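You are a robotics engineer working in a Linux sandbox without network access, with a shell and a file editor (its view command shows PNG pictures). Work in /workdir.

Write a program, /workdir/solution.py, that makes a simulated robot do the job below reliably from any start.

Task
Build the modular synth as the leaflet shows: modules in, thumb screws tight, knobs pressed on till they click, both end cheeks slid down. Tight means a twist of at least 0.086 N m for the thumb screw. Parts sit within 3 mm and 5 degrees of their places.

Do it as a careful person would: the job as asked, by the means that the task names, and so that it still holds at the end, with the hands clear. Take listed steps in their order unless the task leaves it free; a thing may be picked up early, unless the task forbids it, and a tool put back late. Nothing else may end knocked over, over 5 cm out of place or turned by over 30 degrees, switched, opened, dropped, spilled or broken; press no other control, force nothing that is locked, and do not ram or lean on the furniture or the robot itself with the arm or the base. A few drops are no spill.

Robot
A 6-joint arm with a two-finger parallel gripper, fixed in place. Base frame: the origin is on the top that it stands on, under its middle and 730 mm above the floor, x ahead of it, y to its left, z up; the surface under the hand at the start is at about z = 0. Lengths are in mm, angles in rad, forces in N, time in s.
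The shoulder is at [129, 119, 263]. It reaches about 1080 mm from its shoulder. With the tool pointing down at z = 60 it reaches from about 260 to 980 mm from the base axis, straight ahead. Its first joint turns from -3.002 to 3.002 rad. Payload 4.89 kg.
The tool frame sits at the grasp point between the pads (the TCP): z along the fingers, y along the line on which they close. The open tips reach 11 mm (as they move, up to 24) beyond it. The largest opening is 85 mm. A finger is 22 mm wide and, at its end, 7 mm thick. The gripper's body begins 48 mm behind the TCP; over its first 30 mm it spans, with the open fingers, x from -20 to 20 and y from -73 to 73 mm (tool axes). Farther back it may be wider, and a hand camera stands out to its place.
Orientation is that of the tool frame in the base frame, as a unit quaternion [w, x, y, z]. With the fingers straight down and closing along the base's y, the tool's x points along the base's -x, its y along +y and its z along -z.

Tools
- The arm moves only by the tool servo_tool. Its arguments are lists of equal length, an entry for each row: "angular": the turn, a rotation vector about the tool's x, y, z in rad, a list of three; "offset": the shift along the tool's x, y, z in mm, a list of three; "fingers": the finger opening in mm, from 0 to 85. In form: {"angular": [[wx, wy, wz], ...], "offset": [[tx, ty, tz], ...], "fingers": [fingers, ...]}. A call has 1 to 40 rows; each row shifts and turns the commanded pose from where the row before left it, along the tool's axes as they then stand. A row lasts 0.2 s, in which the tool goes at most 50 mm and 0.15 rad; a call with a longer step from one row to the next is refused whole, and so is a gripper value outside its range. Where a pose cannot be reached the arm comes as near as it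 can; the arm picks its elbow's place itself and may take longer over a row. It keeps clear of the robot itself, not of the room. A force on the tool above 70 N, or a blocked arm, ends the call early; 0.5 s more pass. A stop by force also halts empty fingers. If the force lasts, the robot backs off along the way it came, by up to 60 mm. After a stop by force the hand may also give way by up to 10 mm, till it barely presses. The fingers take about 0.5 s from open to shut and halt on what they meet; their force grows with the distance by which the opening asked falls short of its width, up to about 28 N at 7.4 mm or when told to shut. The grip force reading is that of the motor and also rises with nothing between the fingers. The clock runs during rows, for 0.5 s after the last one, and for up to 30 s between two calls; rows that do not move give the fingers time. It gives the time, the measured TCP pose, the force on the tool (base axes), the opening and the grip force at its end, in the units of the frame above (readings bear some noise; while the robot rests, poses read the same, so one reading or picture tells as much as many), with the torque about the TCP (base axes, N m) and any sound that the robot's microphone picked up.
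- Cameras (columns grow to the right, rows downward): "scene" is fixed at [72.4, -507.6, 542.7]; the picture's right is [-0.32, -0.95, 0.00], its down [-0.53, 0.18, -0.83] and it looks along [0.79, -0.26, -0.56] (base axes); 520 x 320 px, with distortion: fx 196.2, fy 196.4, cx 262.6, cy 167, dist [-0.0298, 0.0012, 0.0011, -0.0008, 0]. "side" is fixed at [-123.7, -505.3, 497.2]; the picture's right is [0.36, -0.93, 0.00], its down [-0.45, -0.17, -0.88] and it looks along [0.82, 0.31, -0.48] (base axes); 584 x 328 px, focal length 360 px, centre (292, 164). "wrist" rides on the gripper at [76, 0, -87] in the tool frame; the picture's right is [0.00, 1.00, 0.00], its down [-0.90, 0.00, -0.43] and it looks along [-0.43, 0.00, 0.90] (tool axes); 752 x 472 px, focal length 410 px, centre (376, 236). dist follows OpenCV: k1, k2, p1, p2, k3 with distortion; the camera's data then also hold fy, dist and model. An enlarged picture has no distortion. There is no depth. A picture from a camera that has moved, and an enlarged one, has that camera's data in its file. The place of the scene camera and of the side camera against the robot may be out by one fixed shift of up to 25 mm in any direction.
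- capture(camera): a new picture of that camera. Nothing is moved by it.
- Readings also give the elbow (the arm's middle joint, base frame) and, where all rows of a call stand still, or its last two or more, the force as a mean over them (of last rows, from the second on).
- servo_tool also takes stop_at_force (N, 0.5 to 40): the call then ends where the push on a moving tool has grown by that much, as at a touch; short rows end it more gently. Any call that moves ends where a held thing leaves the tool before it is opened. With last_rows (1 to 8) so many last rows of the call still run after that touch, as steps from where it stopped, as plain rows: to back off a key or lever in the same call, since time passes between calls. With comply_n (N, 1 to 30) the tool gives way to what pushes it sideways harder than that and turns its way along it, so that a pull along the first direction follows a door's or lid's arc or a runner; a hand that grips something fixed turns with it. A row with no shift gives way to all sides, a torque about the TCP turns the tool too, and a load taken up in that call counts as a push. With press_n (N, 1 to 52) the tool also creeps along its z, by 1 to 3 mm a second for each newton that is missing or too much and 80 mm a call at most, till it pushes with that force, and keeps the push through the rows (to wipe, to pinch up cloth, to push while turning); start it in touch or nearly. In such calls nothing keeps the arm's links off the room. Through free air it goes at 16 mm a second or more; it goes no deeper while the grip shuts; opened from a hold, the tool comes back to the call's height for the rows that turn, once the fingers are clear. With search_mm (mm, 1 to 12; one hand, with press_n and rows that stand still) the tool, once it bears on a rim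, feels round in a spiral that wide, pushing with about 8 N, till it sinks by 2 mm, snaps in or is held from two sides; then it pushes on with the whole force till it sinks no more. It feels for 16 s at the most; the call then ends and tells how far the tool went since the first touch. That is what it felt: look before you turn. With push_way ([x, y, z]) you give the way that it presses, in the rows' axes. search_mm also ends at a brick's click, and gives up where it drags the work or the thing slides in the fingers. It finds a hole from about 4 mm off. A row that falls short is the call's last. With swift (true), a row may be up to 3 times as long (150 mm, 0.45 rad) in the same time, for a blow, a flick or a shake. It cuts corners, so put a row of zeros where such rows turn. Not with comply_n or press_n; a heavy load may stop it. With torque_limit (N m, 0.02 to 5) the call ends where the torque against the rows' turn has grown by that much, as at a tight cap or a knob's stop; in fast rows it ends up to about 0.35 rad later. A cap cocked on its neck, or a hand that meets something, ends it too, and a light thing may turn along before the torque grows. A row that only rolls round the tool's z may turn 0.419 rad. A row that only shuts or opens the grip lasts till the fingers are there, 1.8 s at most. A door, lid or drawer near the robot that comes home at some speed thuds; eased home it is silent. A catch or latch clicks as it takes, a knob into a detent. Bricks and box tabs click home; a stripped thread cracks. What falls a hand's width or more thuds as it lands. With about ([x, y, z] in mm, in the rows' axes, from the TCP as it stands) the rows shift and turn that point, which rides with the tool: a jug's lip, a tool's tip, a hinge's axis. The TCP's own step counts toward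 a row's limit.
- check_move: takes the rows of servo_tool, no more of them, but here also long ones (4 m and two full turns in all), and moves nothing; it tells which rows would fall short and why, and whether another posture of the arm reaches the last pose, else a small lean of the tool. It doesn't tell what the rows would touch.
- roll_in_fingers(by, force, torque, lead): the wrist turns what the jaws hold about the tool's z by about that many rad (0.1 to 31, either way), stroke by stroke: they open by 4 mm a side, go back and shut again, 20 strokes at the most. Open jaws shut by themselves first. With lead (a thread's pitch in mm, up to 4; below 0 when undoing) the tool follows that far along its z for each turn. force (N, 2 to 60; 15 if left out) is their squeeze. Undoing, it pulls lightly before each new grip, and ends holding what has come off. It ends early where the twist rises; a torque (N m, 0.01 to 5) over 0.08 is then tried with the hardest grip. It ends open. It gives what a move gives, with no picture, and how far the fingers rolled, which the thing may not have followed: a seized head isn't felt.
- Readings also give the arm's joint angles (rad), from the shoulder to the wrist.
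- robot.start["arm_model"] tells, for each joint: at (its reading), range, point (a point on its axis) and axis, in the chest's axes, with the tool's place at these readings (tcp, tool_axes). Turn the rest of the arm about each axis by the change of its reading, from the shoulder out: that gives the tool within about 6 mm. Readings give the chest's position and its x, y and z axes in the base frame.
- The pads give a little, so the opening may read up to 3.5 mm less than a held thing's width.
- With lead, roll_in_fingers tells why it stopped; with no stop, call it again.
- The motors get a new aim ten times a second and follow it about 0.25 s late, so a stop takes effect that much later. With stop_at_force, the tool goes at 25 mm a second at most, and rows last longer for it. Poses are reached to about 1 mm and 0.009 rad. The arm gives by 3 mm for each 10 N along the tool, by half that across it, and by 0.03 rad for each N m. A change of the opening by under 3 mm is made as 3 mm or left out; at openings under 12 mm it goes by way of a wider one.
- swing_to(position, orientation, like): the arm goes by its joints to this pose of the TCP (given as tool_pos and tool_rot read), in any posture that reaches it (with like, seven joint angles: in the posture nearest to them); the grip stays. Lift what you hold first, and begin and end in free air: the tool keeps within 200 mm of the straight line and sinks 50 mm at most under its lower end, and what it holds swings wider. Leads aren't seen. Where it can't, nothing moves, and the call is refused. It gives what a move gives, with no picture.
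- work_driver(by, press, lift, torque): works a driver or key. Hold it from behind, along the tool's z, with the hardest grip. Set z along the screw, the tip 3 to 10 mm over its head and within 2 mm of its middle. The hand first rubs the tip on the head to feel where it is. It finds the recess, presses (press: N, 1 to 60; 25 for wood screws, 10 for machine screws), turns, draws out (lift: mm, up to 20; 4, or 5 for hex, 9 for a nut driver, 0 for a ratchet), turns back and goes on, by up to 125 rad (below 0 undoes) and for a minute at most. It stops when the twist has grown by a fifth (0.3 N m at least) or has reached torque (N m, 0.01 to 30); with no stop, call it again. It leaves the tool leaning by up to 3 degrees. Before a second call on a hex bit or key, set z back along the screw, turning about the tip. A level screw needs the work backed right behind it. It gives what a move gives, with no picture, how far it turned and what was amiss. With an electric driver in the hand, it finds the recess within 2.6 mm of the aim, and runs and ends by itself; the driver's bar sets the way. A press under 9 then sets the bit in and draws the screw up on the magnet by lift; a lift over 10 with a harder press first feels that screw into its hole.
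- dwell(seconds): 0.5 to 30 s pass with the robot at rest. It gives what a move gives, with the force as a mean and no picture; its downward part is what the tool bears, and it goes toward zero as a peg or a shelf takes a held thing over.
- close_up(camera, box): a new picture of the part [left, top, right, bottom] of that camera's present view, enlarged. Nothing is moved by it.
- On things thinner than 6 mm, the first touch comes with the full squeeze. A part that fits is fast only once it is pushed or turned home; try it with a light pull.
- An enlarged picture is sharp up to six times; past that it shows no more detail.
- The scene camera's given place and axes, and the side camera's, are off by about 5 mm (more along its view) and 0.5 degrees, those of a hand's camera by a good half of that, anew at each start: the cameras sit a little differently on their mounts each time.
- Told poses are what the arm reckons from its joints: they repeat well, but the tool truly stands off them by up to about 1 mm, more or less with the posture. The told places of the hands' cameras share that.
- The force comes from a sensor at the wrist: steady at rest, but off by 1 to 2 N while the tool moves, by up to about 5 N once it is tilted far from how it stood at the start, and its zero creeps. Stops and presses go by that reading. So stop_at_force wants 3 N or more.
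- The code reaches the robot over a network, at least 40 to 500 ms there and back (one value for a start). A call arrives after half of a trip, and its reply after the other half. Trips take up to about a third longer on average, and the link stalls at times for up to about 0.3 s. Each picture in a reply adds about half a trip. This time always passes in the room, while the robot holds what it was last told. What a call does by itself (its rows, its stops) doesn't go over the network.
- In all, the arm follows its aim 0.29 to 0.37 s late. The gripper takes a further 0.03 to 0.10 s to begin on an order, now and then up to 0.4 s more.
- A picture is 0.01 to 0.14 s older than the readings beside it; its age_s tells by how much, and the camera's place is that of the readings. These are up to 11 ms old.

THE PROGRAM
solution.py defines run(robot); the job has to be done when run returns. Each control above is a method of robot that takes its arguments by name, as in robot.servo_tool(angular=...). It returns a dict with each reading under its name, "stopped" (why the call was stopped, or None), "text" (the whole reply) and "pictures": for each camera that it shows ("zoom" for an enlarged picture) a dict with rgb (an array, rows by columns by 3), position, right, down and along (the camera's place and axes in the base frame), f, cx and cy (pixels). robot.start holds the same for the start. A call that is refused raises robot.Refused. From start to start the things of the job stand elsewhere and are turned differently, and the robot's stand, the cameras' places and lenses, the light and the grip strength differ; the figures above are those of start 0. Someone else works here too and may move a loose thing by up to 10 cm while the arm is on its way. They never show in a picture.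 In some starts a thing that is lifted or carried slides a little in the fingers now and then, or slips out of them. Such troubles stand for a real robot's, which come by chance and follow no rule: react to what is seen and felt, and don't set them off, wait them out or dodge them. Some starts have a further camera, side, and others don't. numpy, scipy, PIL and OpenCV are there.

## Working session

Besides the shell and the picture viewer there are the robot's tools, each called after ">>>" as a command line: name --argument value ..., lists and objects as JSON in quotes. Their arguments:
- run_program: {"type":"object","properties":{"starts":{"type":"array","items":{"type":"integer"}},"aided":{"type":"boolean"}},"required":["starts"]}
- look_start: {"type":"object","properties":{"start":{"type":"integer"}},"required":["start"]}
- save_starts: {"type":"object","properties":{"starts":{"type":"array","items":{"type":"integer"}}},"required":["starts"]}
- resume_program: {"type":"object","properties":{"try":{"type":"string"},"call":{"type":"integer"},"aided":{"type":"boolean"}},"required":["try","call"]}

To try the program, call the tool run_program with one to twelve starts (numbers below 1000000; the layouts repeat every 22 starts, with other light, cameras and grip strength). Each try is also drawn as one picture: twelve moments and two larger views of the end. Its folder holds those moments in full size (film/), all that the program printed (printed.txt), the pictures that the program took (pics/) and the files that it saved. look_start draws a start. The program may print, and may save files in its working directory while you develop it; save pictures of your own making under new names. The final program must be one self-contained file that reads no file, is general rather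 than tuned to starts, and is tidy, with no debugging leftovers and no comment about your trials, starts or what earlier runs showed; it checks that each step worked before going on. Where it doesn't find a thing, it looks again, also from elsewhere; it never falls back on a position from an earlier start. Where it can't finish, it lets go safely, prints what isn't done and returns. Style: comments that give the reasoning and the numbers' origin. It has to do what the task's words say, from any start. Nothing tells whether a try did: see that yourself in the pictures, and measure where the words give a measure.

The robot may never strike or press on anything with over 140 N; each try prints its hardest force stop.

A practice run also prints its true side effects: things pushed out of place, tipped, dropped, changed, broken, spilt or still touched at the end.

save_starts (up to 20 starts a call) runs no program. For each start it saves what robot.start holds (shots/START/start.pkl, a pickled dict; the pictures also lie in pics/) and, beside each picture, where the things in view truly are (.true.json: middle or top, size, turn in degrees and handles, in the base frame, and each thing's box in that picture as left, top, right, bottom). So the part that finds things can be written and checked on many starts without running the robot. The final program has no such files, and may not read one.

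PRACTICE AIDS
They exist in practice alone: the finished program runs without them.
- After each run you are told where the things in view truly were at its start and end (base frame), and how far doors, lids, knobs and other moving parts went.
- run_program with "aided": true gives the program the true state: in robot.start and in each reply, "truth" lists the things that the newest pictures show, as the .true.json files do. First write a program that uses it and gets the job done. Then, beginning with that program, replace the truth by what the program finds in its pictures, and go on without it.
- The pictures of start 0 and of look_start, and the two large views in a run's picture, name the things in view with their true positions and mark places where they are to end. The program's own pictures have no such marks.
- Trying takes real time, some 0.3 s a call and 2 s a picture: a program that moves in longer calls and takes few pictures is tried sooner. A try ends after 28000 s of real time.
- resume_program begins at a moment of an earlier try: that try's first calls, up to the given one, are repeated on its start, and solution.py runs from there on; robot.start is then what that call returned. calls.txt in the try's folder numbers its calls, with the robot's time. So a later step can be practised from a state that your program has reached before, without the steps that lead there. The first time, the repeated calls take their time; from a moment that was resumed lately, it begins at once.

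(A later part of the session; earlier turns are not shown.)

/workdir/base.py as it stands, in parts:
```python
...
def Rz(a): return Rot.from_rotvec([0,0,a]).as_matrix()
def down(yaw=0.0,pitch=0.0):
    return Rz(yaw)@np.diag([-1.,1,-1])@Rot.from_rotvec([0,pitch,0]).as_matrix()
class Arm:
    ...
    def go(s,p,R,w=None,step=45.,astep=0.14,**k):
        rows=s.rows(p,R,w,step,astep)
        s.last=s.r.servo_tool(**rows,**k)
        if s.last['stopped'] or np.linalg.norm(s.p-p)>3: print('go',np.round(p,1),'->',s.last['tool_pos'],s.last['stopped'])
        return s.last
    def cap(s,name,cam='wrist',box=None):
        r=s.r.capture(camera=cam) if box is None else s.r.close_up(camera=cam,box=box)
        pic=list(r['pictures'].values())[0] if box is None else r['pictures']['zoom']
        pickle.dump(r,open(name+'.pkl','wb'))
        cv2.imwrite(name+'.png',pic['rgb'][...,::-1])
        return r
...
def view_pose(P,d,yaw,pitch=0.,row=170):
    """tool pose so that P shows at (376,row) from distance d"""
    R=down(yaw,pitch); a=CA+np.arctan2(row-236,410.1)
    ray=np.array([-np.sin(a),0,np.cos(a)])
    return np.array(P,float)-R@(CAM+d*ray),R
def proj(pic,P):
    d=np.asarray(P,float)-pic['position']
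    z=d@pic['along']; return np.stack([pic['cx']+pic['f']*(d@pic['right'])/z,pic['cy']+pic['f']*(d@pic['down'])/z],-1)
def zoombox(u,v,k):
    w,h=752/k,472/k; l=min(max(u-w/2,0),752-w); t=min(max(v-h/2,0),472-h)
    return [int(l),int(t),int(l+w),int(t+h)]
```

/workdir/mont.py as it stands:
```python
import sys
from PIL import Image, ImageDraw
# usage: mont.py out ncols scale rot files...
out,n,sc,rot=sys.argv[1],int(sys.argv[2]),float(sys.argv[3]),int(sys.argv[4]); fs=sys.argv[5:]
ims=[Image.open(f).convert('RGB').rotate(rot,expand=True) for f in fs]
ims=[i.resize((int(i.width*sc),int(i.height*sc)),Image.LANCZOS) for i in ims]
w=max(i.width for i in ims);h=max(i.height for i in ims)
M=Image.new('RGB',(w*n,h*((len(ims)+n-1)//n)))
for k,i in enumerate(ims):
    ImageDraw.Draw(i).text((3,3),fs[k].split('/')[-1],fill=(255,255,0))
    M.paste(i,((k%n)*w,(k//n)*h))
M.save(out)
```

View /workdir/v/a.png

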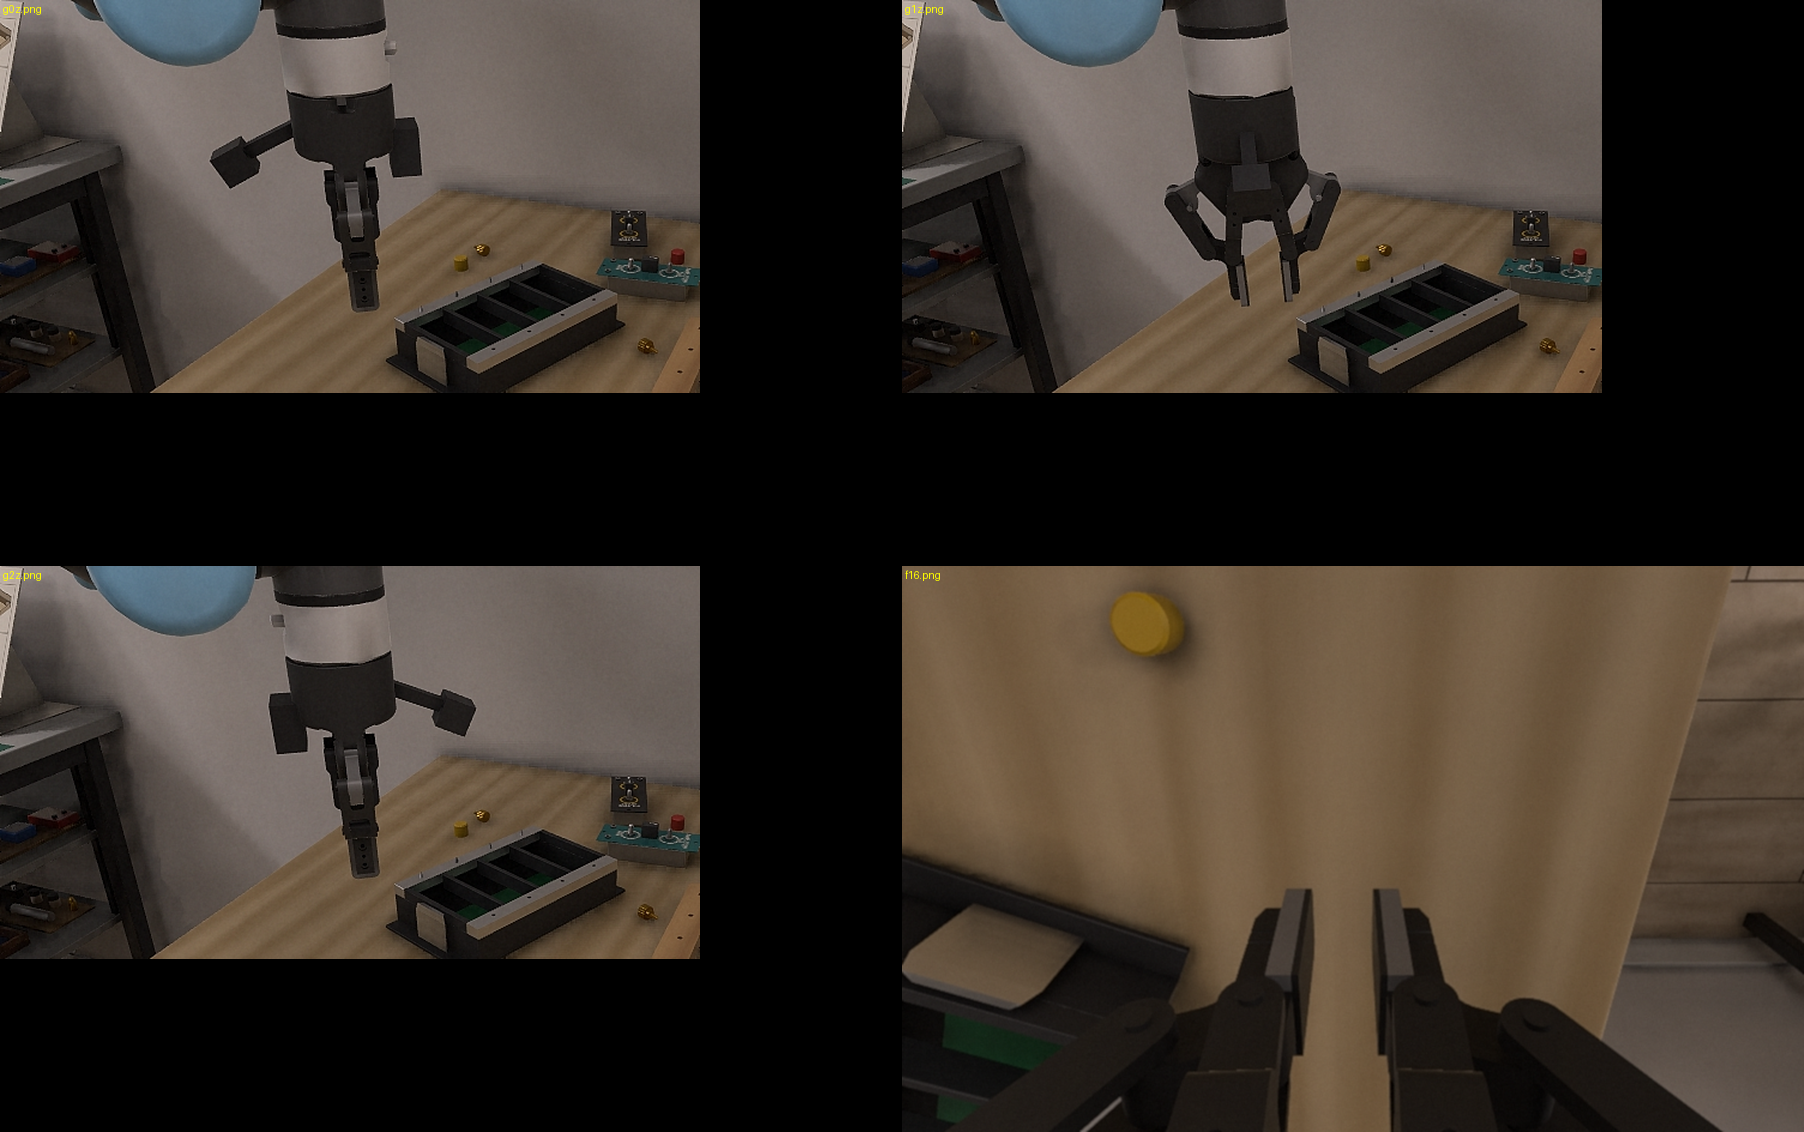

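```bash
cd /workdir; cat > geo0.py <<'E'
import pickle,numpy as np
from scipy.optimize import least_squares
from base import *
np.set_printoptions(precision=2,suppress=True,linewidth=200)
def load(n): 
    return list(pickle.load(open(f'runs/005_start0/{n}.pkl','rb'))['pictures'].values())[0]
def cam(pic,c):
    R=np.array([pic['right'],pic['down'],pic['along']]).T
    return R@Rot.from_rotvec(c[:3]).as_matrix(), pic['position']+R@c[3:]
def pr(pic,c,P):
    R,p=cam(pic,c); q=(np.asarray(P)-p)@R; return q[...,:2]/q[...,2:]*pic['f']+[pic['cx'],pic['cy']]
obs={ # point: {view:(u,v)}
'h0':dict(sk0_z2=(167,377.5),sk1_z2=(194.5,345),sk3_z2=(595,102.5),sk2_z2=(186,52),sk2b_z3=(100.5,410.5),sk2c_z3=(57,395.5)),
'h1':dict(sk0_z2=(299,378),sk1_z2=(309.5,345),sk3_z2=(444,102.5),sk2_z2=(210,184)),
'h2':dict(sk0_z2=(430.5,378.5),sk1_z2=(424.5,345),sk3_z2=(292.5,102.5),sk2_z2=(229,286)),
'h3':dict(sk0_z2=(561.5,379),sk1_z2=(539,345.5),sk3_z2=(140,102.5),sk2_z2=(244,368)),
'rear_near':dict(sk0_z2=(90,402),sk1_z2=(133,360),sk3_z2=(691,76),sk2b_z3=(26,335),sk2c_z3=(4,240)),
'rear_far':dict(sk0_z2=(638,404),sk1_z2=(602,360),sk3_z2=(43,75),sk2_z2=(231,407)),
'front_near':dict(sk0_z2=(93,50),sk1_z2=(42,79),sk3_z2=(604,355),sk2b_z3=(691,335),sk2c_z3=(723,241)),
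'front_far':dict(sk0_z2=(639,53),sk1_z2=(687,80),sk3_z2=(134,355),sk2_z2=(510,408)),
'rear_near_in':dict(sk0_z2=(90,357),sk2b_z3=(113,335),sk2c_z3=(96,240)),
'front_near_in':dict(sk0_z2=(93,94),sk2b_z3=(607,335),sk2c_z3=(633,241)),
'dove_top_a':dict(sk2b_z3=(257,310),sk2c_z3=(256,215)),
'dove_top_b':dict(sk2b_z3=(463,310),sk2c_z3=(474,215.5)),
'dove_root_a':dict(sk2b_z3=(277,321),sk2c_z3=(276,238)),
'dove_root_b':dict(sk2b_z3=(444,321),sk2c_z3=(454,238)),
'dove_sh_a':dict(sk2b_z3=(244,275),sk2c_z3=(246,217)),
'dove_sh_b':dict(sk2b_z3=(476,275),sk2c_z3=(484,217)),
'floor_a':dict(sk2b_z3=(39,115),sk2c_z3=(66,196)),
'floor_b':dict(sk2b_z3=(680,116),sk2c_z3=(667,196)),
'm_c1':dict(m0_z3=(81,121),m1_z3=(57,151)),'m_c2':dict(m0_z3=(647,122),m1_z3=(671,154)),
'm_c3':dict(m0_z3=(647,341),m1_z3=(629,298)),'m_c4':dict(m0_z3=(80,340),m1_z3=(102,296)),
'm_h1':dict(m0_z3=(103.5,230.5),m1_z3=(103,229)),'m_h2':dict(m0_z3=(624,231),m1_z3=(626,232)),
'm_j1':dict(m0_z3=(591,158),m1_z3=(603,192.5)),'m_j2':dict(m0_z3=(591,301),m1_z3=(581,283.5)),
'm_r1':dict(m0_z3=(253,230.5),m1_z3=(253.5,229.5)),'m_r2':dict(m0_z3=(474.5,231),m1_z3=(476,231)),
'm_line':dict(m0_z3=(344,216),m1_z3=(346,299.5)),'m_s1':dict(m0_z3=(248,218),m1_z3=(251,280)),
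'm_can':dict(m1_z3=(140,73)),
'st0':dict(h0_z2=(214,245.5),h1_z2=(215,258)),'st1':dict(h0_z2=(354,220),h1_z2=(351,235.5)),
'st2':dict(h0_z2=(494.5,195),h1_z2=(492,212)),'st3':dict(h0_z2=(635,169),h1_z2=(637.5,188)),
'stc0':dict(h0_z2=(136,209),h1_z2=(132,225)),'stc1':dict(h0_z2=(696,107),h1_z2=(716,125)),'stc2':dict(h0_z2=(714,207),h1_z2=(709,222)),
'ck0':dict(c0_z2_5=(111,280),c1_z2_5=(106,180)),'ck1':dict(c0_z2_5=(620,280),c1_z2_5=(624,183)),
'ck2':dict(c0_z2_5=(612,317),c1_z2_5=(624,241)),
}
obs={k:v for k,v in obs.items() if len(v)>1}
V={n:load(n.replace('2_5','2.5')) for o in obs.values() for n in o}
names=list(obs)
def tri(o,c):
    A=np.zeros((3,3));b=np.zeros(3)
    for n,uv in o.items():
        R,p=cam(V[n],c); d=R@np.array([(uv[0]-V[n]['cx'])/V[n]['f'],(uv[1]-V[n]['cy'])/V[n]['f'],1]);d/=np.linalg.norm(d)
        M=np.eye(3)-np.outer(d,d);A+=M;b+=M@p
    return np.linalg.solve(A,b)
def res(c):
    r=[]
    for k in names:
        P=tri(obs[k],c)
        for n,uv in obs[k].items(): r+=list(pr(V[n],c,P)-uv)
    return np.r_[r,c[:3]/0.005,c[3:]/3]
s=least_squares(res,np.zeros(6),x_scale=[.01]*3+[1]*3,loss='soft_l1');c=s.x
print(np.degrees(c[:3]),c[3:],np.std(s.fun), np.std(res(np.zeros(6))))
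P={k:tri(obs[k],c) for k in names}
def show(pre,o,ex):
    ex=ex/np.linalg.norm(ex); R=Rz(np.arctan2(ex[1],ex[0])); o=o*[1,1,0]; print('origin',o,np.degrees(np.arctan2(ex[1],ex[0])))
    for k in names:
        if k.startswith(pre): print(' ',k,(P[k]-o)@R)
show(('h','rear','front','dove','floor'),(P['rear_near']+P['rear_far']+P['front_near']+P['front_far'])/4,P['h0']-P['h3'])
d=P['m_h1']-P['m_h2'];show('m_',(P['m_h1']+P['m_h2'])/2,np.array([d[1],-d[0],0]))
show('st',(P['st0']+P['st3'])/2,P['st3']-P['st0'])
show('ck',(P['ck0']+P['ck2'])/2,P['ck1']-P['ck0'])
np.save('c0.npy',c)
def on(n,uv,z):
    R,p=cam(V[n],c); d=R@np.array([(uv[0]-V[n]['cx'])/V[n]['f'],(uv[1]-V[n]['cy'])/V[n]['f'],1]); return p+d*(z-p[2])/d[2]
V['s']=load('s0_z6')
print('screw');o=on('s',(451,222),8)
for nm,uv in dict(tip=(236,222),coll=(325,222),head=(360,222),a=(400,149),b=(400,295),ca=(340,178),cb=(340,267),sa=(290,206),sb=(290,238)).items(): print(nm,(on('s',uv,8)-o)@Rz(np.radians(61)))
print('can',on('m1_z3',(140,73),0),on('m1_z3',(588,75),0))
print('slot',on('c0_z2_5',(296,146),0),on('c0_z2_5',(436,146),0),on('c0_z2_5',(296,160),0),on('c0_z2_5',(138,146),0))
E
python3 geo0.py
```

```text
[0.03 0.1  0.23] [ 2.64  2.9  -1.35] 0.43677607236534927 3.9938479098830726
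origin [ 650.37 -166.97    0.  ] 156.61237958643306
  h0 [77.13 58.9  52.08]
  h1 [25.74 58.95 52.15]
  h2 [-25.62  58.9   52.13]
  h3 [-76.93  58.9   52.41]
  rear_near [106.9   68.73  52.22]
  rear_far [-106.97   68.74   51.98]
  front_near [106.91 -68.85  51.71]
  front_far [-106.84  -68.62   51.53]
  rear_near_in [107.01  51.06  52.26]
  front_near_in [106.6  -51.55  51.82]
  dove_top_a [112.18  20.84  49.63]
  dove_top_b [112.07 -21.32  49.5 ]
  dove_root_a [107.8   17.02  49.21]
  dove_root_b [107.77 -17.58  49.17]
  dove_sh_a [113.2   23.73  41.43]
  dove_sh_b [113.17 -24.12  41.34]
  floor_a [123.88  68.34   6.98]
  floor_b [123.83 -68.82   6.64]
origin [ 448.99 -241.48    0.  ] 170.70399887695316
  m_c1 [24.8  64.02 28.19]
  m_c2 [ 24.75 -64.08  28.06]
  m_c3 [-24.88 -64.21  28.22]
  m_c4 [-24.82  64.    28.46]
  m_h1 [ 0.   58.97 28.26]
  m_h2 [ -0.   -58.97  28.36]
  m_j1 [ 15.94 -50.98  30.86]
  m_j2 [-16.11 -51.06  30.61]
  m_r1 [ 0.04 25.09 28.22]
  m_r2 [ -0.03 -25.1   28.27]
  m_line [-0.17  3.96 47.55]
  m_s1 [ 0.27 24.79 42.68]
origin [ 659.68 -368.58    0.  ] -0.18518357737879468
  st0 [-74.96  -0.    18.41]
  st1 [-25.     0.01  18.47]
  st2 [25.06 -0.11 18.14]
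  st3 [74.96 -0.   18.45]
  stc0 [-99.87  17.65  17.81]
  stc1 [100.08  17.63  17.9 ]
  stc2 [100.08 -17.93  17.9 ]
origin [ 436.55 -386.68    0.  ] -1.3081326667912299
  ck0 [-68.62   7.63  55.2 ]
  ck1 [68.18  7.63 55.59]
  ck2 [68.62 -7.63 55.53]
screw
tip [-24.38   0.11   0.  ]
coll [-14.29   0.06   0.  ]
head [-10.32   0.05   0.  ]
a [-5.74  8.3   0.  ]
b [-5.83 -8.25  0.  ]
ca [-12.56   5.04   0.  ]
cb [-12.62  -5.05   0.  ]
sa [-18.25   1.89   0.  ]
sb [-18.27  -1.73   0.  ]
can [ 421.28 -287.85    0.  ] [ 437.31 -189.01    0.  ]
slot [ 415.49 -379.5     0.  ] [ 457.67 -380.51    0.  ] [ 415.05 -384.91    0.  ] [ 368.03 -378.36    0.  ]
```

```bash
cd /workdir; cat >> base.py <<'E'
def tipz(w): return 24-57.15*(1-np.sqrt(1-((w/2-4.9)/57.15)**2))
def brief(tag,r):
    print(tag,r['t'],r['tool_pos'],'F',r['force'],'M',r['moment'],'w',r['gripper_width'],r['grasp_force'],'|',r['stopped'],'|',[l for l in r['text'].split('\n') if l.split(':')[0] not in ('t','tool_pos','tool_rot','force','moment','gripper_width','grasp_force','joint angles','elbow','chest position','chest axes',"joints allow a turn about the tool's z of") and not l.startswith('stopped in')])
def fine(a,p,R,**k):
    a.go(p,R,**k)
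    for i in range(3):
        if np.linalg.norm(a.p-p)<0.55: break
        a.go(p,R)
def still(a,w,n=3,**k):
    a.w=w; a.last=a.r.servo_tool(angular=[[0,0,0]]*n,offset=[[0,0,0]]*n,fingers=[w]*n,**k); return a.last
def truth(a,name,tag):
    r=a.cap(tag); print(tag,[(t['centre'],t['yaw'],t['tilt']) for t in r.get('truth',[]) if name in t['name']])
def frame(z,y):
    z=np.array(z,float);y=np.array(y,float); return np.array([np.cross(y,z),y,z]).T
E
cat base.py > solution.py; cat >> solution.py <<'E'
def run(robot):
    a=Arm(robot); Z=np.array([0,0,1.])
    So=np.array([650.4,-167,0]); Sy=np.radians(156.6); RS=Rz(Sy)
    M=np.array([449,-241.5,0]); My=np.radians(170.7)
    R=down(My-np.pi/2-np.pi)
    a.go(M+[0,0,140],R,30); fine(a,M+[0,0,80],R); a.go(M+[0,0,31+24],R,step=10,stop_at_force=6); brief('at',a.last)
    brief('grip',still(a,0,4)); a.go(M+[0,0,150],R,step=25); brief('up',a.last); truth(a,'osc','held')
    T=So+RS@[-77,0,0]; R=down(Sy-np.pi/2-np.pi)
    a.go(T+[0,0,150],R); fine(a,T+[0,0,55+52+6],R); truth(a,'osc','over')
    a.go(T+[0,0,55+26-3],R,step=2,stop_at_force=8); brief('in',a.last); truth(a,'osc','in')
    brief('open',still(a,26)); a.go(T+[0,0,150],R); truth(a,'osc','rel')
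    # screw 688,-321: head towards yaw 61
    u=-Rz(np.radians(61))@[1,0,0]; head=np.array([688,-321,8])-7*u
    a.go(*view_pose(head,200,np.radians(-119),0)); a.cap('sv',box=zoombox(376,170,4)); a.cap('sv1')
E
```

```text
(no output)
```

>>> run_program --starts '[0]' --aided true

```text
start 0: the program ran to its end; ended at 23 s after 18 calls; force stops 0; side effects: none; picture: runs/007_start0/film.png
truly, at the start (base frame, mm): synth skiff middle [651.0, -166.0, 30.0], turned 157.0 degrees; oscillator module middle [449.0, -241.0, 24.0], turned 171.0 degrees; filter module middle [975.0, -212.0, 24.0], turned 107.0 degrees; envelope module middle [345.0, -206.0, 24.0], turned 7.0 degrees; amplifier module middle [843.0, -278.0, 24.0], turned -175.0 degrees; wooden end cheek middle [853.0, -409.0, 28.0], turned -99.0 degrees; wooden end cheek middle [436.0, -386.0, 28.0], turned -91.0 degrees; thumb screw middle [872.0, -26.0, 8.0], turned -110.0 degrees; thumb screw middle [688.0, -321.0, 8.0], turned 61.0 degrees; thumb screw middle [336.0, -329.0, 8.0], turned -150.0 degrees; thumb screw middle [482.0, -422.0, 8.0], turned -5.0 degrees; red knob middle [943.0, -291.0, 9.0], turned -23.0 degrees; red knob middle [484.0, -341.0, 9.0], turned 9.0 degrees; yellow knob middle [819.0, -22.0, 9.0], turned 63.0 degrees; yellow knob middle [428.0, -47.0, 9.0], turned 39.0 degrees; blue knob middle [289.0, -411.0, 9.0], turned -99.0 degrees
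truly, at the end (base frame, mm): synth skiff middle [651.0, -166.0, 30.0], turned 157.0 degrees; oscillator module middle [721.0, -197.0, 50.0], turned 156.0 degrees; filter module middle [975.0, -212.0, 24.0], turned 107.0 degrees; envelope module middle [345.0, -206.0, 24.0], turned 7.0 degrees; amplifier module middle [843.0, -278.0, 24.0], turned -175.0 degrees; wooden end cheek middle [853.0, -409.0, 28.0], turned -99.0 degrees; wooden end cheek middle [436.0, -386.0, 28.0], turned -91.0 degrees; thumb screw middle [688.0, -321.0, 8.0], turned 61.0 degrees; thumb screw middle [336.0, -329.0, 8.0], turned -150.0 degrees; thumb screw middle [482.0, -422.0, 8.0], turned -5.0 degrees; red knob middle [943.0, -291.0, 9.0], turned -23.0 degrees; red knob middle [484.0, -341.0, 9.0], turned 9.0 degrees; yellow knob middle [819.0, -22.0, 9.0], turned 63.0 degrees; yellow knob middle [428.0, -47.0, 9.0], turned 39.0 degrees; blue knob middle [289.0, -411.0, 9.0], turned -99.0 degrees; white knob middle [977.0, -379.0, 9.0], turned -115.0 degrees
at 7.2 [449.2, -240.7, 55.7] F [0.1, -0.3, 0.5] M [0.03, 0.01, -0.01] w 29.9 0.1 | None | []
grip 9.1 [449.3, -240.7, 55.9] F [0.0, -0.6, 1.1] M [-0.02, -0.07, -0.02] w 11.9 27.9 | None | ['mean force: [0.13, -0.48, 0.88]']
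up 10.7 [449.2, -241.7, 150.0] F [0.1, 0.1, -1.0] M [-0.01, 0.01, -0.03] w 11.9 27.9 | None | []
held [([449.0, -242.0, 118.0], 171.0, 1)]
over [([720.0, -198.0, 81.0], 156.0, 0)]
go [ 721.1 -197.6   78. ] -> [721.3, -196.9, 81.5] stopped in row 18: the force on the tool changed by as much as was asked; the commanded pose now lies on the row's line, as far along as the tool got
in 18.3 [721.3, -196.9, 81.5] F [1.6, 3.2, -1.1] M [-0.02, -0.04, -0.01] w 11.9 27.7 | stopped in row 18: the force on the tool changed by as much as was asked; the commanded pose now lies on the row's line, as far along as the tool got | []
in [([721.0, -197.0, 50.0], 156.0, 0)]
open 20.0 [721.1, -197.7, 81.6] F [0.0, 0.0, 0.3] M [-0.01, -0.01, -0.01] w 26.4 0.1 | None | ['mean force: [0.25, 0.36, 0.11]']
rel [([721.0, -197.0, 50.0], 156.0, 0)]
```

```bash
cd /workdir/runs/007_start0; python3 ../../mont.py ../../v/a.png 2 0.9 0 held.png over.png rel.png sv.png; cat > ../../t3.py <<'E'
exec(open('geo0.py').read().split('obs={')[0])
c=np.load('c0.npy')
def on(f,uv,z):
    V=list(pickle.load(open(f,'rb'))['pictures'].values())[0]
    R,p=cam(V,c); d=R@np.array([(uv[0]-V['cx'])/V['f'],(uv[1]-V['cy'])/V['f'],1]); return p+d*(z-p[2])/d[2]
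if __name__=='__main__':
  f='runs/005_start0/s0_z6.pkl'
  print(on(f,(451,222),8),on(f,(236,222),8))
E
cd ../..; python3 t3.py
```

```text
[ 694.09 -310.86    8.  ] [ 682.18 -332.13    8.  ]
```

View /workdir/v/a.png

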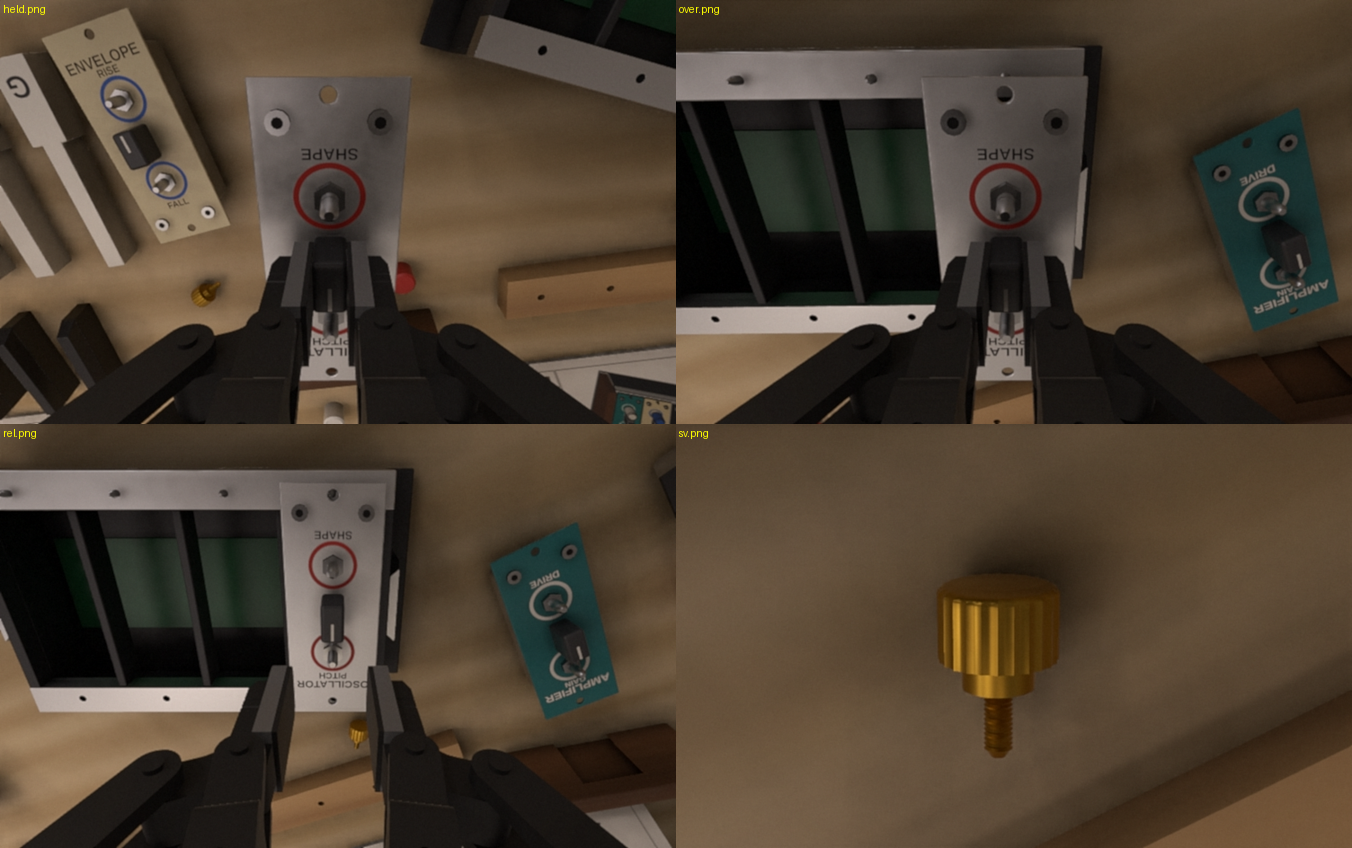

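```bash
cd /workdir; cat base.py > solution.py; cat >> solution.py <<'E'
def run(robot):
    a=Arm(robot); Z=np.array([0,0,1.]); a.w=26
    So=np.array([650.4,-167,0]); Sy=np.radians(156.6); RS=Rz(Sy)
    u=-Rz(np.radians(-110))@[1,0,0]; mid=np.array([872,-26,8.])-7*u
    z=(u-Z)/2**.5; x=(u+Z)/2**.5; R=frame(z,np.cross(z,x))
    A=mid-1.5*u-7*Z; p=A+11*x-24*z
    a.go([720,-100,200],down(0)); a.go(p-60*z+[0,0,100],R); fine(a,p-30*z,R); a.cap('pre'); a.go(p,R,step=4,stop_at_force=5); brief('at',a.last)
    brief('grip',still(a,0,4)); a.cap('g',box=zoombox(376,300,3)); pg,Rg=a.p,a.R
    tip=Rg.T@(mid+19*u-pg); ut=Rg.T@u; print(tip,ut)
    a.go(pg+[0,0,150],R,step=25); brief('up',a.last); truth(a,'screw','held'); a.cap('heldz',box=zoombox(376,300,3))
    H=So+RS@[-77,59,54]
    h=RS@[-1,0,0]; h=Rz(0.3)@h
    z=(h-Z)/2**.5; x=(-Z-h)/2**.5; R=frame(z,np.cross(z,x)); print(R@ut)
    a.go(H+[0,0,120]-R@tip,R); fine(a,H+[0,0,5]-R@tip,R); a.cap('over',box=zoombox(376,300,3)); truth(a,'screw','over1')
    a.go(H+[0,0,-9]-R@tip,R,step=1,stop_at_force=4); brief('in',a.last); print(a.p+a.R@tip-H); a.cap('in',box=zoombox(376,300,3))
    brief('open',still(a,24)); a.cap('rel',box=zoombox(376,300,3)); truth(a,'screw','rel1')
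    a.go(a.p-30*z+30*Z,R); a.go(a.p+80*Z,R); truth(a,'screw','away')
E
```

```text
(no output)
```

>>> resume_program --try "runs/007_start0" --call 15 --aided true

```text
start 0: the program ran to its end; ended at 56 s after 28 calls; force stops 0; side effects: none; picture: runs/008_start0/film.png
truly, at the start (base frame, mm): synth skiff middle [651.0, -166.0, 30.0], turned 157.0 degrees; oscillator module middle [449.0, -241.0, 24.0], turned 171.0 degrees; filter module middle [975.0, -212.0, 24.0], turned 107.0 degrees; envelope module middle [345.0, -206.0, 24.0], turned 7.0 degrees; amplifier module middle [843.0, -278.0, 24.0], turned -175.0 degrees; wooden end cheek middle [853.0, -409.0, 28.0], turned -99.0 degrees; wooden end cheek middle [436.0, -386.0, 28.0], turned -91.0 degrees; thumb screw middle [872.0, -26.0, 8.0], turned -110.0 degrees; thumb screw middle [688.0, -321.0, 8.0], turned 61.0 degrees; thumb screw middle [336.0, -329.0, 8.0], turned -150.0 degrees; thumb screw middle [482.0, -422.0, 8.0], turned -5.0 degrees; red knob middle [943.0, -291.0, 9.0], turned -23.0 degrees; red knob middle [484.0, -341.0, 9.0], turned 9.0 degrees; yellow knob middle [819.0, -22.0, 9.0], turned 63.0 degrees; yellow knob middle [428.0, -47.0, 9.0], turned 39.0 degrees; blue knob middle [289.0, -411.0, 9.0], turned -99.0 degrees
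truly, at the end (base frame, mm): synth skiff middle [650.0, -166.0, 30.0], turned 157.0 degrees; oscillator module middle [721.0, -197.0, 50.0], turned 156.0 degrees; filter module middle [975.0, -212.0, 24.0], turned 107.0 degrees; envelope module middle [345.0, -206.0, 24.0], turned 7.0 degrees; amplifier module middle [843.0, -278.0, 24.0], turned -175.0 degrees; wooden end cheek middle [853.0, -409.0, 28.0], turned -99.0 degrees; wooden end cheek middle [436.0, -386.0, 28.0], turned -91.0 degrees; thumb screw middle [698.0, -251.0, 60.0], turned 177.0 degrees; thumb screw middle [688.0, -321.0, 8.0], turned 61.0 degrees; thumb screw middle [336.0, -329.0, 8.0], turned -150.0 degrees; thumb screw middle [482.0, -422.0, 8.0], turned -5.0 degrees; red knob middle [943.0, -291.0, 9.0], turned -23.0 degrees; red knob middle [484.0, -341.0, 9.0], turned 9.0 degrees; yellow knob middle [819.0, -22.0, 9.0], turned 63.0 degrees; yellow knob middle [428.0, -47.0, 9.0], turned 39.0 degrees; blue knob middle [925.0, -473.0, 9.0], turned -71.0 degrees
at 35.4 [866.4, -43.1, 26.5] F [0.8, 0.0, -1.0] M [0.1, 0.07, 0.07] w 26.4 0.0 | None | []
grip 37.1 [866.3, -43.0, 26.2] F [0.9, 0.1, -0.8] M [0.07, 0.08, 0.08] w 15.7 27.8 | None | ['mean force: [0.83, 0.04, -0.97]']
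[ 8.13665653 -0.56482959 34.06447905] [ 0.70395559 -0.00540689  0.71022341]
up 39.2 [865.8, -41.4, 175.6] F [0.8, 0.0, -1.4] M [0.12, 0.06, 0.06] w 15.7 27.9 | None | []
held [([872.0, -25.0, 158.0], -178.0, 91), ([688.0, -321.0, 8.0], 61.0, 91), ([336.0, -329.0, 8.0], -150.0, 91), ([482.0, -422.0, 8.0], -5.0, 91)]
[ 0.00382101 -0.00585467 -0.99997556]
over1 [([697.0, -251.0, 71.0], 176.0, 1), ([688.0, -321.0, 8.0], 61.0, 91), ([336.0, -329.0, 8.0], -150.0, 91), ([482.0, -422.0, 8.0], -5.0, 91)]
go [ 679.5 -249.2   74.8] -> [679.4, -248.9, 78.7] stopped in row 13: the force on the tool changed by as much as was asked; the commanded pose now lies on the row's line, as far along as the tool got
in 51.6 [679.4, -248.9, 78.7] F [-0.5, 0.7, -0.9] M [-0.01, -0.19, -0.08] w 15.7 27.7 | stopped in row 13: the force on the tool changed by as much as was asked; the commanded pose now lies on the row's line, as far along as the tool got | []
[ 0.03876337  0.19025697 -5.06594346]
open 53.3 [679.5, -248.9, 78.7] F [-0.7, 0.7, -1.4] M [-0.03, -0.19, -0.06] w 24.4 0.1 | None | ['mean force: [-0.72, 0.78, -1.33]']
rel1 [([698.0, -251.0, 60.0], 177.0, 0), ([688.0, -321.0, 8.0], 61.0, 91), ([336.0, -329.0, 8.0], -150.0, 91), ([482.0, -422.0, 8.0], -5.0, 91)]
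away [([698.0, -251.0, 60.0], 177.0, 0), ([688.0, -321.0, 8.0], 61.0, 91), ([336.0, -329.0, 8.0], -150.0, 91), ([482.0, -422.0, 8.0], -5.0, 91)]
```

```bash
cd /workdir/runs/008_start0; python3 ../../mont.py ../../v/a.png 3 0.8 0 pre.png g.png heldz.png over.png in.png rel.png; tail -3 calls.txt
```

```text
41 54.8 s servo_tool
42 55.9 s servo_tool
43 56.0 s capture
```

View /workdir/v/a.png

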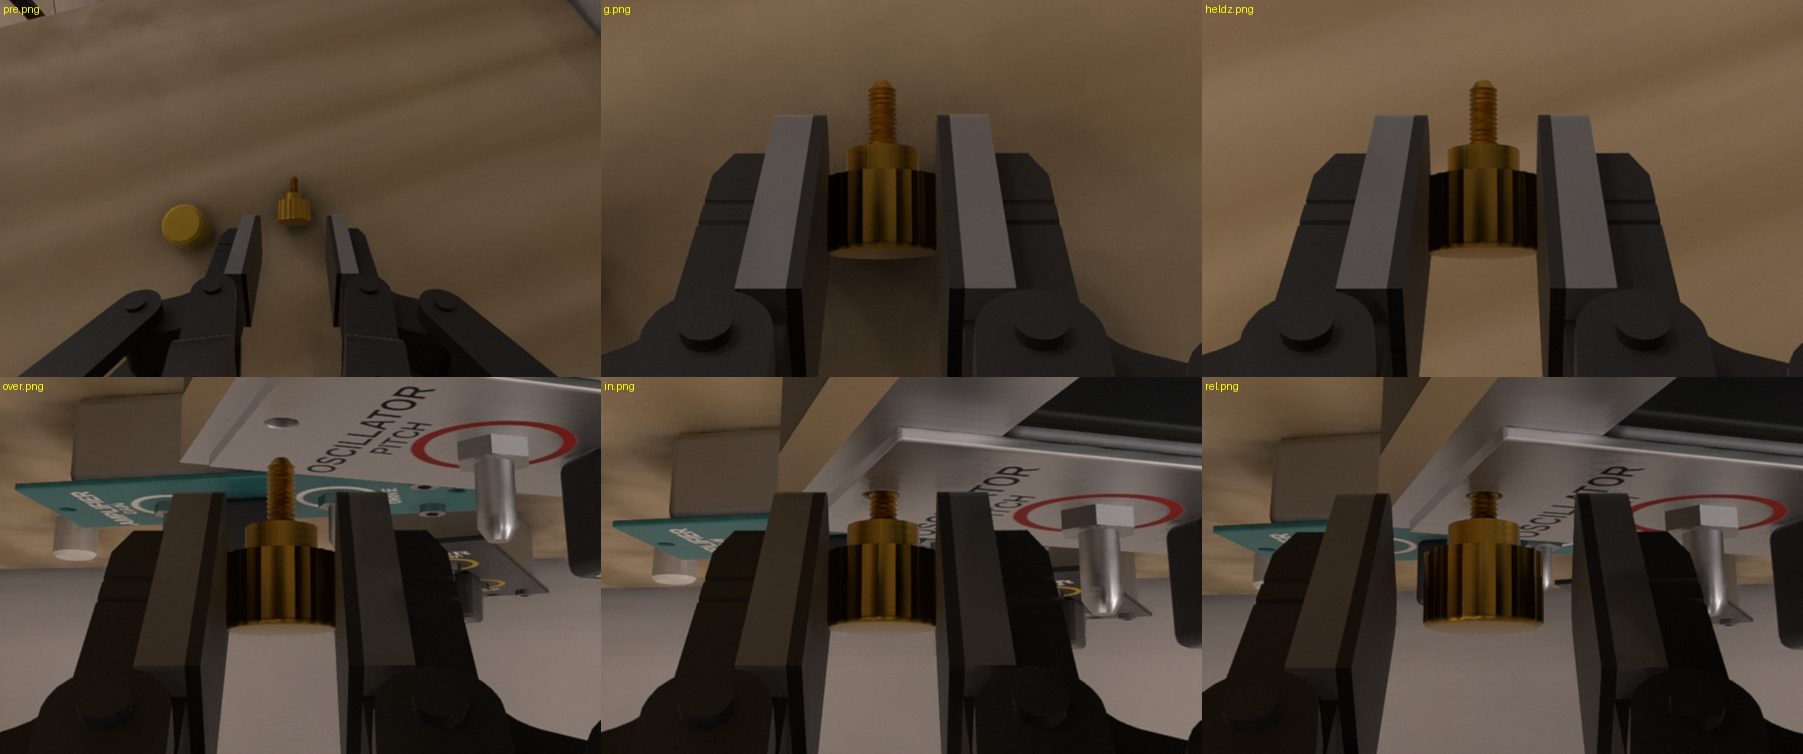

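```bash
cd /workdir; cat base.py > solution.py; cat >> solution.py <<'E'
def run(robot):
    a=Arm(robot); Z=np.array([0,0,1.]); a.w=26
    So=np.array([650.4,-167,0]); Sy=np.radians(156.6); RS=Rz(Sy)
    H=So+RS@[-77,59,54]; R=down(Sy-np.pi)
    a.go(H+[0,0,110],R); fine(a,H+[0,0,50],R); a.cap('pre',box=zoombox(376,260,3)); fine(a,H+[0,0,9+24],R,step=5); brief('at',a.last)
    for i in range(4):
        a.last=robot.roll_in_fingers(by=25,force=15,torque=0.11,lead=0.7); brief('roll',a.last); print(a.last['tool_rot'],a.last['joint angles']); truth(a,'screw',f'r{i}')
        if a.last['stopped']: break
    still(a,26); a.go(H+[0,0,110],R); a.cap('after',box=zoombox(376,200,3))
    K=np.array([484,-341,0.]); R=down(Sy-np.pi*1.5)
    a.go(K+[0,0,150],R,29); fine(a,K+[0,0,60],R); a.go(K+[0,0,24+5],R,step=5,stop_at_force=5); brief('at',a.last)
    brief('grip',still(a,0,4)); a.go(K+[0,0,150],R,step=25); a.cap('kheld',box=zoombox(376,300,3))
    T=So+RS@[-77,-25,54]
    a.go(T+[0,0,100],R); fine(a,T+[0,0,29+22],R); a.cap('kover',box=zoombox(376,300,3))
    a.go(T+[0,0,29],R,step=1,stop_at_force=4); brief('touch',a.last); truth(a,'red','k1')
    brief('press',still(a,0,8,press_n=10)); truth(a,'red','k2')
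    brief('press',still(a,0,8,press_n=20)); truth(a,'red','k3')
    brief('press',still(a,0,8,press_n=30)); truth(a,'red','k4')
    a.go(a.p+[0,0,1],R); brief('open',still(a,29)); a.go(T+[0,0,110],R); truth(a,'red','k5')
    C=np.array([436.5,-386.7,0]); R=down(np.radians(-1.3))
    a.go(C+[0,0,170],R,30); fine(a,C+[0,0,100],R); a.go(C+[0,0,24+40],R,step=8,stop_at_force=5); brief('at',a.last)
    brief('grip',still(a,0,4)); a.go(C+[0,0,170],R,step=25); truth(a,'cheek','cheld')
    # slot faces +y of the tool; the skiff's +x end needs it facing the skiff's -x
    T=So+RS@[107+8+0.7,0,0]; R=down(Sy+np.pi/2-2*np.pi)
    a.go(T+[0,0,170],R); fine(a,T+[0,0,64+57],R); truth(a,'cheek','cover')
    a.go(T+[0,0,64],R,step=2,stop_at_force=6); brief('slide',a.last); truth(a,'cheek','c1')
    brief('press',still(a,0,8,press_n=15)); truth(a,'cheek','c2')
    brief('open',still(a,26)); a.go(T+[0,0,170],R); truth(a,'cheek','c3')
E
```

```text
(no output)
```

>>> resume_program --try "runs/008_start0" --call 42 --aided true

```text
start 0: the program ran to its end; ended at 280 s after 60 calls; force stops 0; side effects: none; picture: runs/009_start0/film.png
truly, at the start (base frame, mm): synth skiff middle [651.0, -166.0, 30.0], turned 157.0 degrees; oscillator module middle [449.0, -241.0, 24.0], turned 171.0 degrees; filter module middle [975.0, -212.0, 24.0], turned 107.0 degrees; envelope module middle [345.0, -206.0, 24.0], turned 7.0 degrees; amplifier module middle [843.0, -278.0, 24.0], turned -175.0 degrees; wooden end cheek middle [853.0, -409.0, 28.0], turned -99.0 degrees; wooden end cheek middle [436.0, -386.0, 28.0], turned -91.0 degrees; thumb screw middle [872.0, -26.0, 8.0], turned -110.0 degrees; thumb screw middle [688.0, -321.0, 8.0], turned 61.0 degrees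; thumb screw middle [336.0, -329.0, 8.0], turned -150.0 degrees; thumb screw middle [482.0, -422.0, 8.0], turned -5.0 degrees; red knob middle [943.0, -291.0, 9.0], turned -23.0 degrees; red knob middle [484.0, -341.0, 9.0], turned 9.0 degrees; yellow knob middle [819.0, -22.0, 9.0], turned 63.0 degrees; yellow knob middle [428.0, -47.0, 9.0], turned 39.0 degrees; blue knob middle [289.0, -411.0, 9.0], turned -99.0 degrees
truly, at the end (base frame, mm): synth skiff middle [650.0, -167.0, 30.0], turned 156.0 degrees; oscillator module middle [720.0, -198.0, 50.0], turned 156.0 degrees; filter module middle [975.0, -212.0, 24.0], turned 107.0 degrees; envelope module middle [345.0, -206.0, 24.0], turned 7.0 degrees; amplifier module middle [843.0, -278.0, 24.0], turned -175.0 degrees; wooden end cheek middle [853.0, -409.0, 28.0], turned -99.0 degrees; wooden end cheek middle [506.0, -89.0, 8.0], turned 157.0 degrees; thumb screw middle [697.0, -252.0, 56.0], turned 141.0 degrees; thumb screw middle [688.0, -321.0, 8.0], turned 61.0 degrees; thumb screw middle [336.0, -329.0, 8.0], turned -150.0 degrees; thumb screw middle [482.0, -422.0, 8.0], turned -5.0 degrees; red knob middle [943.0, -291.0, 9.0], turned -23.0 degrees; red knob middle [731.0, -175.0, 66.0], turned 2.0 degrees; yellow knob middle [819.0, -22.0, 9.0], turned 63.0 degrees; yellow knob middle [428.0, -47.0, 9.0], turned 39.0 degrees; blue knob middle [289.0, -411.0, 9.0], turned -99.0 degrees
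2] w 18.8 27.9 | stopped in row 22: the force on the tool changed by as much as was asked; the commanded pose now lies on the row's line, as far along as the tool got | []
k1 [([943.0, -291.0, 9.0], -23.0, 0), ([731.0, -175.0, 67.0], 8.0, 0)]
press 246.0 [731.0, -175.9, 86.8] F [-3.7, 0.8, 11.6] M [0.13, 0.06, 0.01] w 18.8 28.1 | None | ['mean force: [-3.23, 0.39, 9.67]']
k2 [([943.0, -291.0, 9.0], -23.0, 0), ([731.0, -175.0, 67.0], 8.0, 0)]
press 248.5 [730.3, -175.8, 82.2] F [-6.1, 1.4, 17.3] M [0.18, 0.08, 0.04] w 18.3 27.9 | None | ['mean force: [-6.05, 1.04, 16.41]', 'heard: snap']
k3 [([943.0, -291.0, 9.0], -23.0, 0), ([731.0, -175.0, 66.0], 3.0, 0)]
press 251.0 [730.5, -175.5, 78.0] F [-9.9, 3.1, 30.7] M [0.21, 0.17, 0.02] w 18.3 28.0 | None | ['mean force: [-8.66, 2.63, 26.44]']
k4 [([943.0, -291.0, 9.0], -23.0, 0), ([731.0, -175.0, 66.0], 2.0, 0)]
open 254.5 [730.5, -175.5, 78.0] F [-0.2, -1.0, 0.3] M [0.13, -0.03, 0.0] w 29.3 0.1 | None | ['mean force: [-0.16, -0.8, 0.22]']
go [ 731.  -174.6  164. ] -> [731.2, -174.5, 150.9] None
k5 [([943.0, -291.0, 9.0], -23.0, 0), ([731.0, -175.0, 66.0], 2.0, 0)]
at 263.5 [436.8, -387.3, 64.2] F [-0.2, -1.0, 0.3] M [0.16, -0.04, 0.01] w 29.3 0.1 | None | []
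grip 265.3 [436.8, -387.3, 64.1] F [-0.2, -0.9, 0.3] M [0.17, -0.04, 0.02] w 15.9 28.3 | None | ['mean force: [-0.23, -0.87, 0.29]']
cheld [([853.0, -409.0, 28.0], -99.0, 0), ([436.0, -386.0, 134.0], -91.0, 1)]
cover [([853.0, -409.0, 28.0], -99.0, 0), ([544.0, -121.0, 85.0], 157.0, 1)]
go [ 544.2 -121.    64. ] -> [544.5, -121.5, 115.8] stopped in row 5: the force on the tool changed by as much as was asked; the commanded pose now lies on the row's line, as far along as the tool got
slide 273.6 [544.5, -121.5, 115.8] F [-0.5, -0.4, 0.7] M [0.05, -0.08, 0.01] w 15.9 27.7 | stopped in row 5: the force on the tool changed by as much as was asked; the commanded pose now lies on the row's line, as far along as the tool got | []
c1 [([853.0, -409.0, 28.0], -99.0, 0), ([545.0, -122.0, 80.0], 157.0, 1)]
press 276.1 [544.6, -121.6, 115.7] F [-1.1, 0.0, 12.8] M [0.21, -0.1, 0.0] w 15.9 27.4 | None | ['mean force: [-2.22, 0.52, 12.66]']
c2 [([853.0, -409.0, 28.0], -99.0, 0), ([545.0, -122.0, 80.0], 157.0, 1)]
open 278.2 [544.4, -121.6, 115.7] F [-0.2, -0.4, 0.3] M [0.06, -0.02, 0.01] w 26.1 0.2 | None | ['mean force: [-0.36, -0.54, 0.4]']
go [ 544.2 -121.   170. ] -> [543.8, -121.0, 165.1] None
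c3 [([853.0, -409.0, 28.0], -99.0, 0), ([506.0, -89.0, 8.0], 157.0, 90)]
```

```bash
cd /workdir/runs/009_start0; head -22 printed.txt | cut -c1-420; python3 ../../mont.py ../../v/a.png 3 0.8 0 pre.png after.png kheld.png kover.png k2.png k5.png cheld.png cover.png c1.png
```

```text
at 66.4 [697.8, -252.4, 86.9] F [-0.2, -0.2, 0.3] M [0.02, -0.03, 0.0] w 24.4 0.1 | None | []
roll 126.8 [698.1, -251.1, 85.0] F [0.1, -0.1, 0.2] M [0.03, 0.0, 0.0] w 24.4 0.1 | None | ['mean force: [0.16, -0.38, 0.0]', 'fingers rolled: 18.5', 'strokes: 7']
[0.004, 0.999, -0.037, 0.002] [-0.569, 0.709, 0.0, 1.585, 2.3, 1.578, 2.644]
r0 [([697.0, -252.0, 58.0], -161.0, 0), ([688.0, -321.0, 8.0], 61.0, 91), ([336.0, -329.0, 8.0], -150.0, 91), ([482.0, -422.0, 8.0], -5.0, 91)]
roll 186.3 [697.2, -251.6, 82.9] F [-0.6, -0.3, 0.0] M [0.06, -0.08, 0.01] w 24.9 0.1 | None | ['mean force: [-0.51, -0.47, -0.03]', 'fingers rolled: 15.708', 'strokes: 6']
[0.005, 0.999, -0.038, 0.0] [-0.569, 0.712, 0.0, 1.585, 2.304, 1.58, 2.649]
r1 [([697.0, -252.0, 56.0], 20.0, 0), ([688.0, -321.0, 8.0], 61.0, 91), ([336.0, -329.0, 8.0], -150.0, 91), ([482.0, -422.0, 8.0], -5.0, 91)]
roll 219.1 [697.1, -251.8, 82.6] F [-0.4, -0.7, -0.3] M [0.1, -0.07, 0.0] w 24.4 0.0 | the twist at the wrist rose to the torque asked for | ['mean force: [-0.47, -0.58, -0.1]', 'fingers rolled: 3.979', 'strokes: 4', 'stopped: the twist at the wrist rose to the torque asked for']
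[0.005, 0.151, 0.988, -0.004] [-0.572, 0.71, 0.0, 1.592, 2.316, 1.574, -0.269]
r2 [([697.0, -252.0, 56.0], 141.0, 0), ([688.0, -321.0, 8.0], 61.0, 91), ([336.0, -329.0, 8.0], -150.0, 91), ([482.0, -422.0, 8.0], -5.0, 91)]
at 231.3 [483.6, -341.2, 28.5] F [-0.2, -0.6, 0.1] M [0.09, -0.04, 0.0] w 29.3 0.0 | None | []
grip 233.1 [483.7, -341.3, 28.8] F [-0.2, -0.8, 0.9] M [0.1, -0.03, 0.01] w 18.8 27.8 | None | ['mean force: [-0.35, -0.62, 0.52]']
go [ 731.  -174.6   83. ] -> [730.9, -175.6, 87.0] stopped in row 22: the force on the tool changed by as much as was asked; the commanded pose now lies on the row's line, as far along as the tool got
touch 243.5 [730.9, -175.6, 87.0] F [-0.2, -0.5, 0.7] M [0.06, -0.04, 0.02] w 18.8 27.9 | stopped in row 22: the force on the tool changed by as much as was asked; the commanded pose now lies on the row's line, as far along as the tool got | []
k1 [([943.0, -291.0, 9.0], -23.0, 0), ([731.0, -175.0, 67.0], 8.0, 0)]
press 246.0 [731.0, -175.9, 86.8] F [-3.7, 0.8, 11.6] M [0.13, 0.06, 0.01] w 18.8 28.1 | None | ['mean force: [-3.23, 0.39, 9.67]']
k2 [([943.0, -291.0, 9.0], -23.0, 0), ([731.0, -175.0, 67.0], 8.0, 0)]
press 248.5 [730.3, -175.8, 82.2] F [-6.1, 1.4, 17.3] M [0.18, 0.08, 0.04] w 18.3 27.9 | None | ['mean force: [-6.05, 1.04, 16.41]', 'heard: snap']
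k3 [([943.0, -291.0, 9.0], -23.0, 0), ([731.0, -175.0, 66.0], 3.0, 0)]
press 251.0 [730.5, -175.5, 78.0] F [-9.9, 3.1, 30.7] M [0.21, 0.17, 0.02] w 18.3 28.0 | None | ['mean force: [-8.66, 2.63, 26.44]']
k4 [([943.0, -291.0, 9.0], -23.0, 0), ([731.0, -175.0, 66.0], 2.0, 0)]
open 254.5 [730.5, -175.5, 78.0] F [-0.2, -1.0, 0.3] M [0.13, -0.03, 0.0] w 29.3 0.1 | None | ['mean force: [-0.16, -0.8, 0.22]']
```

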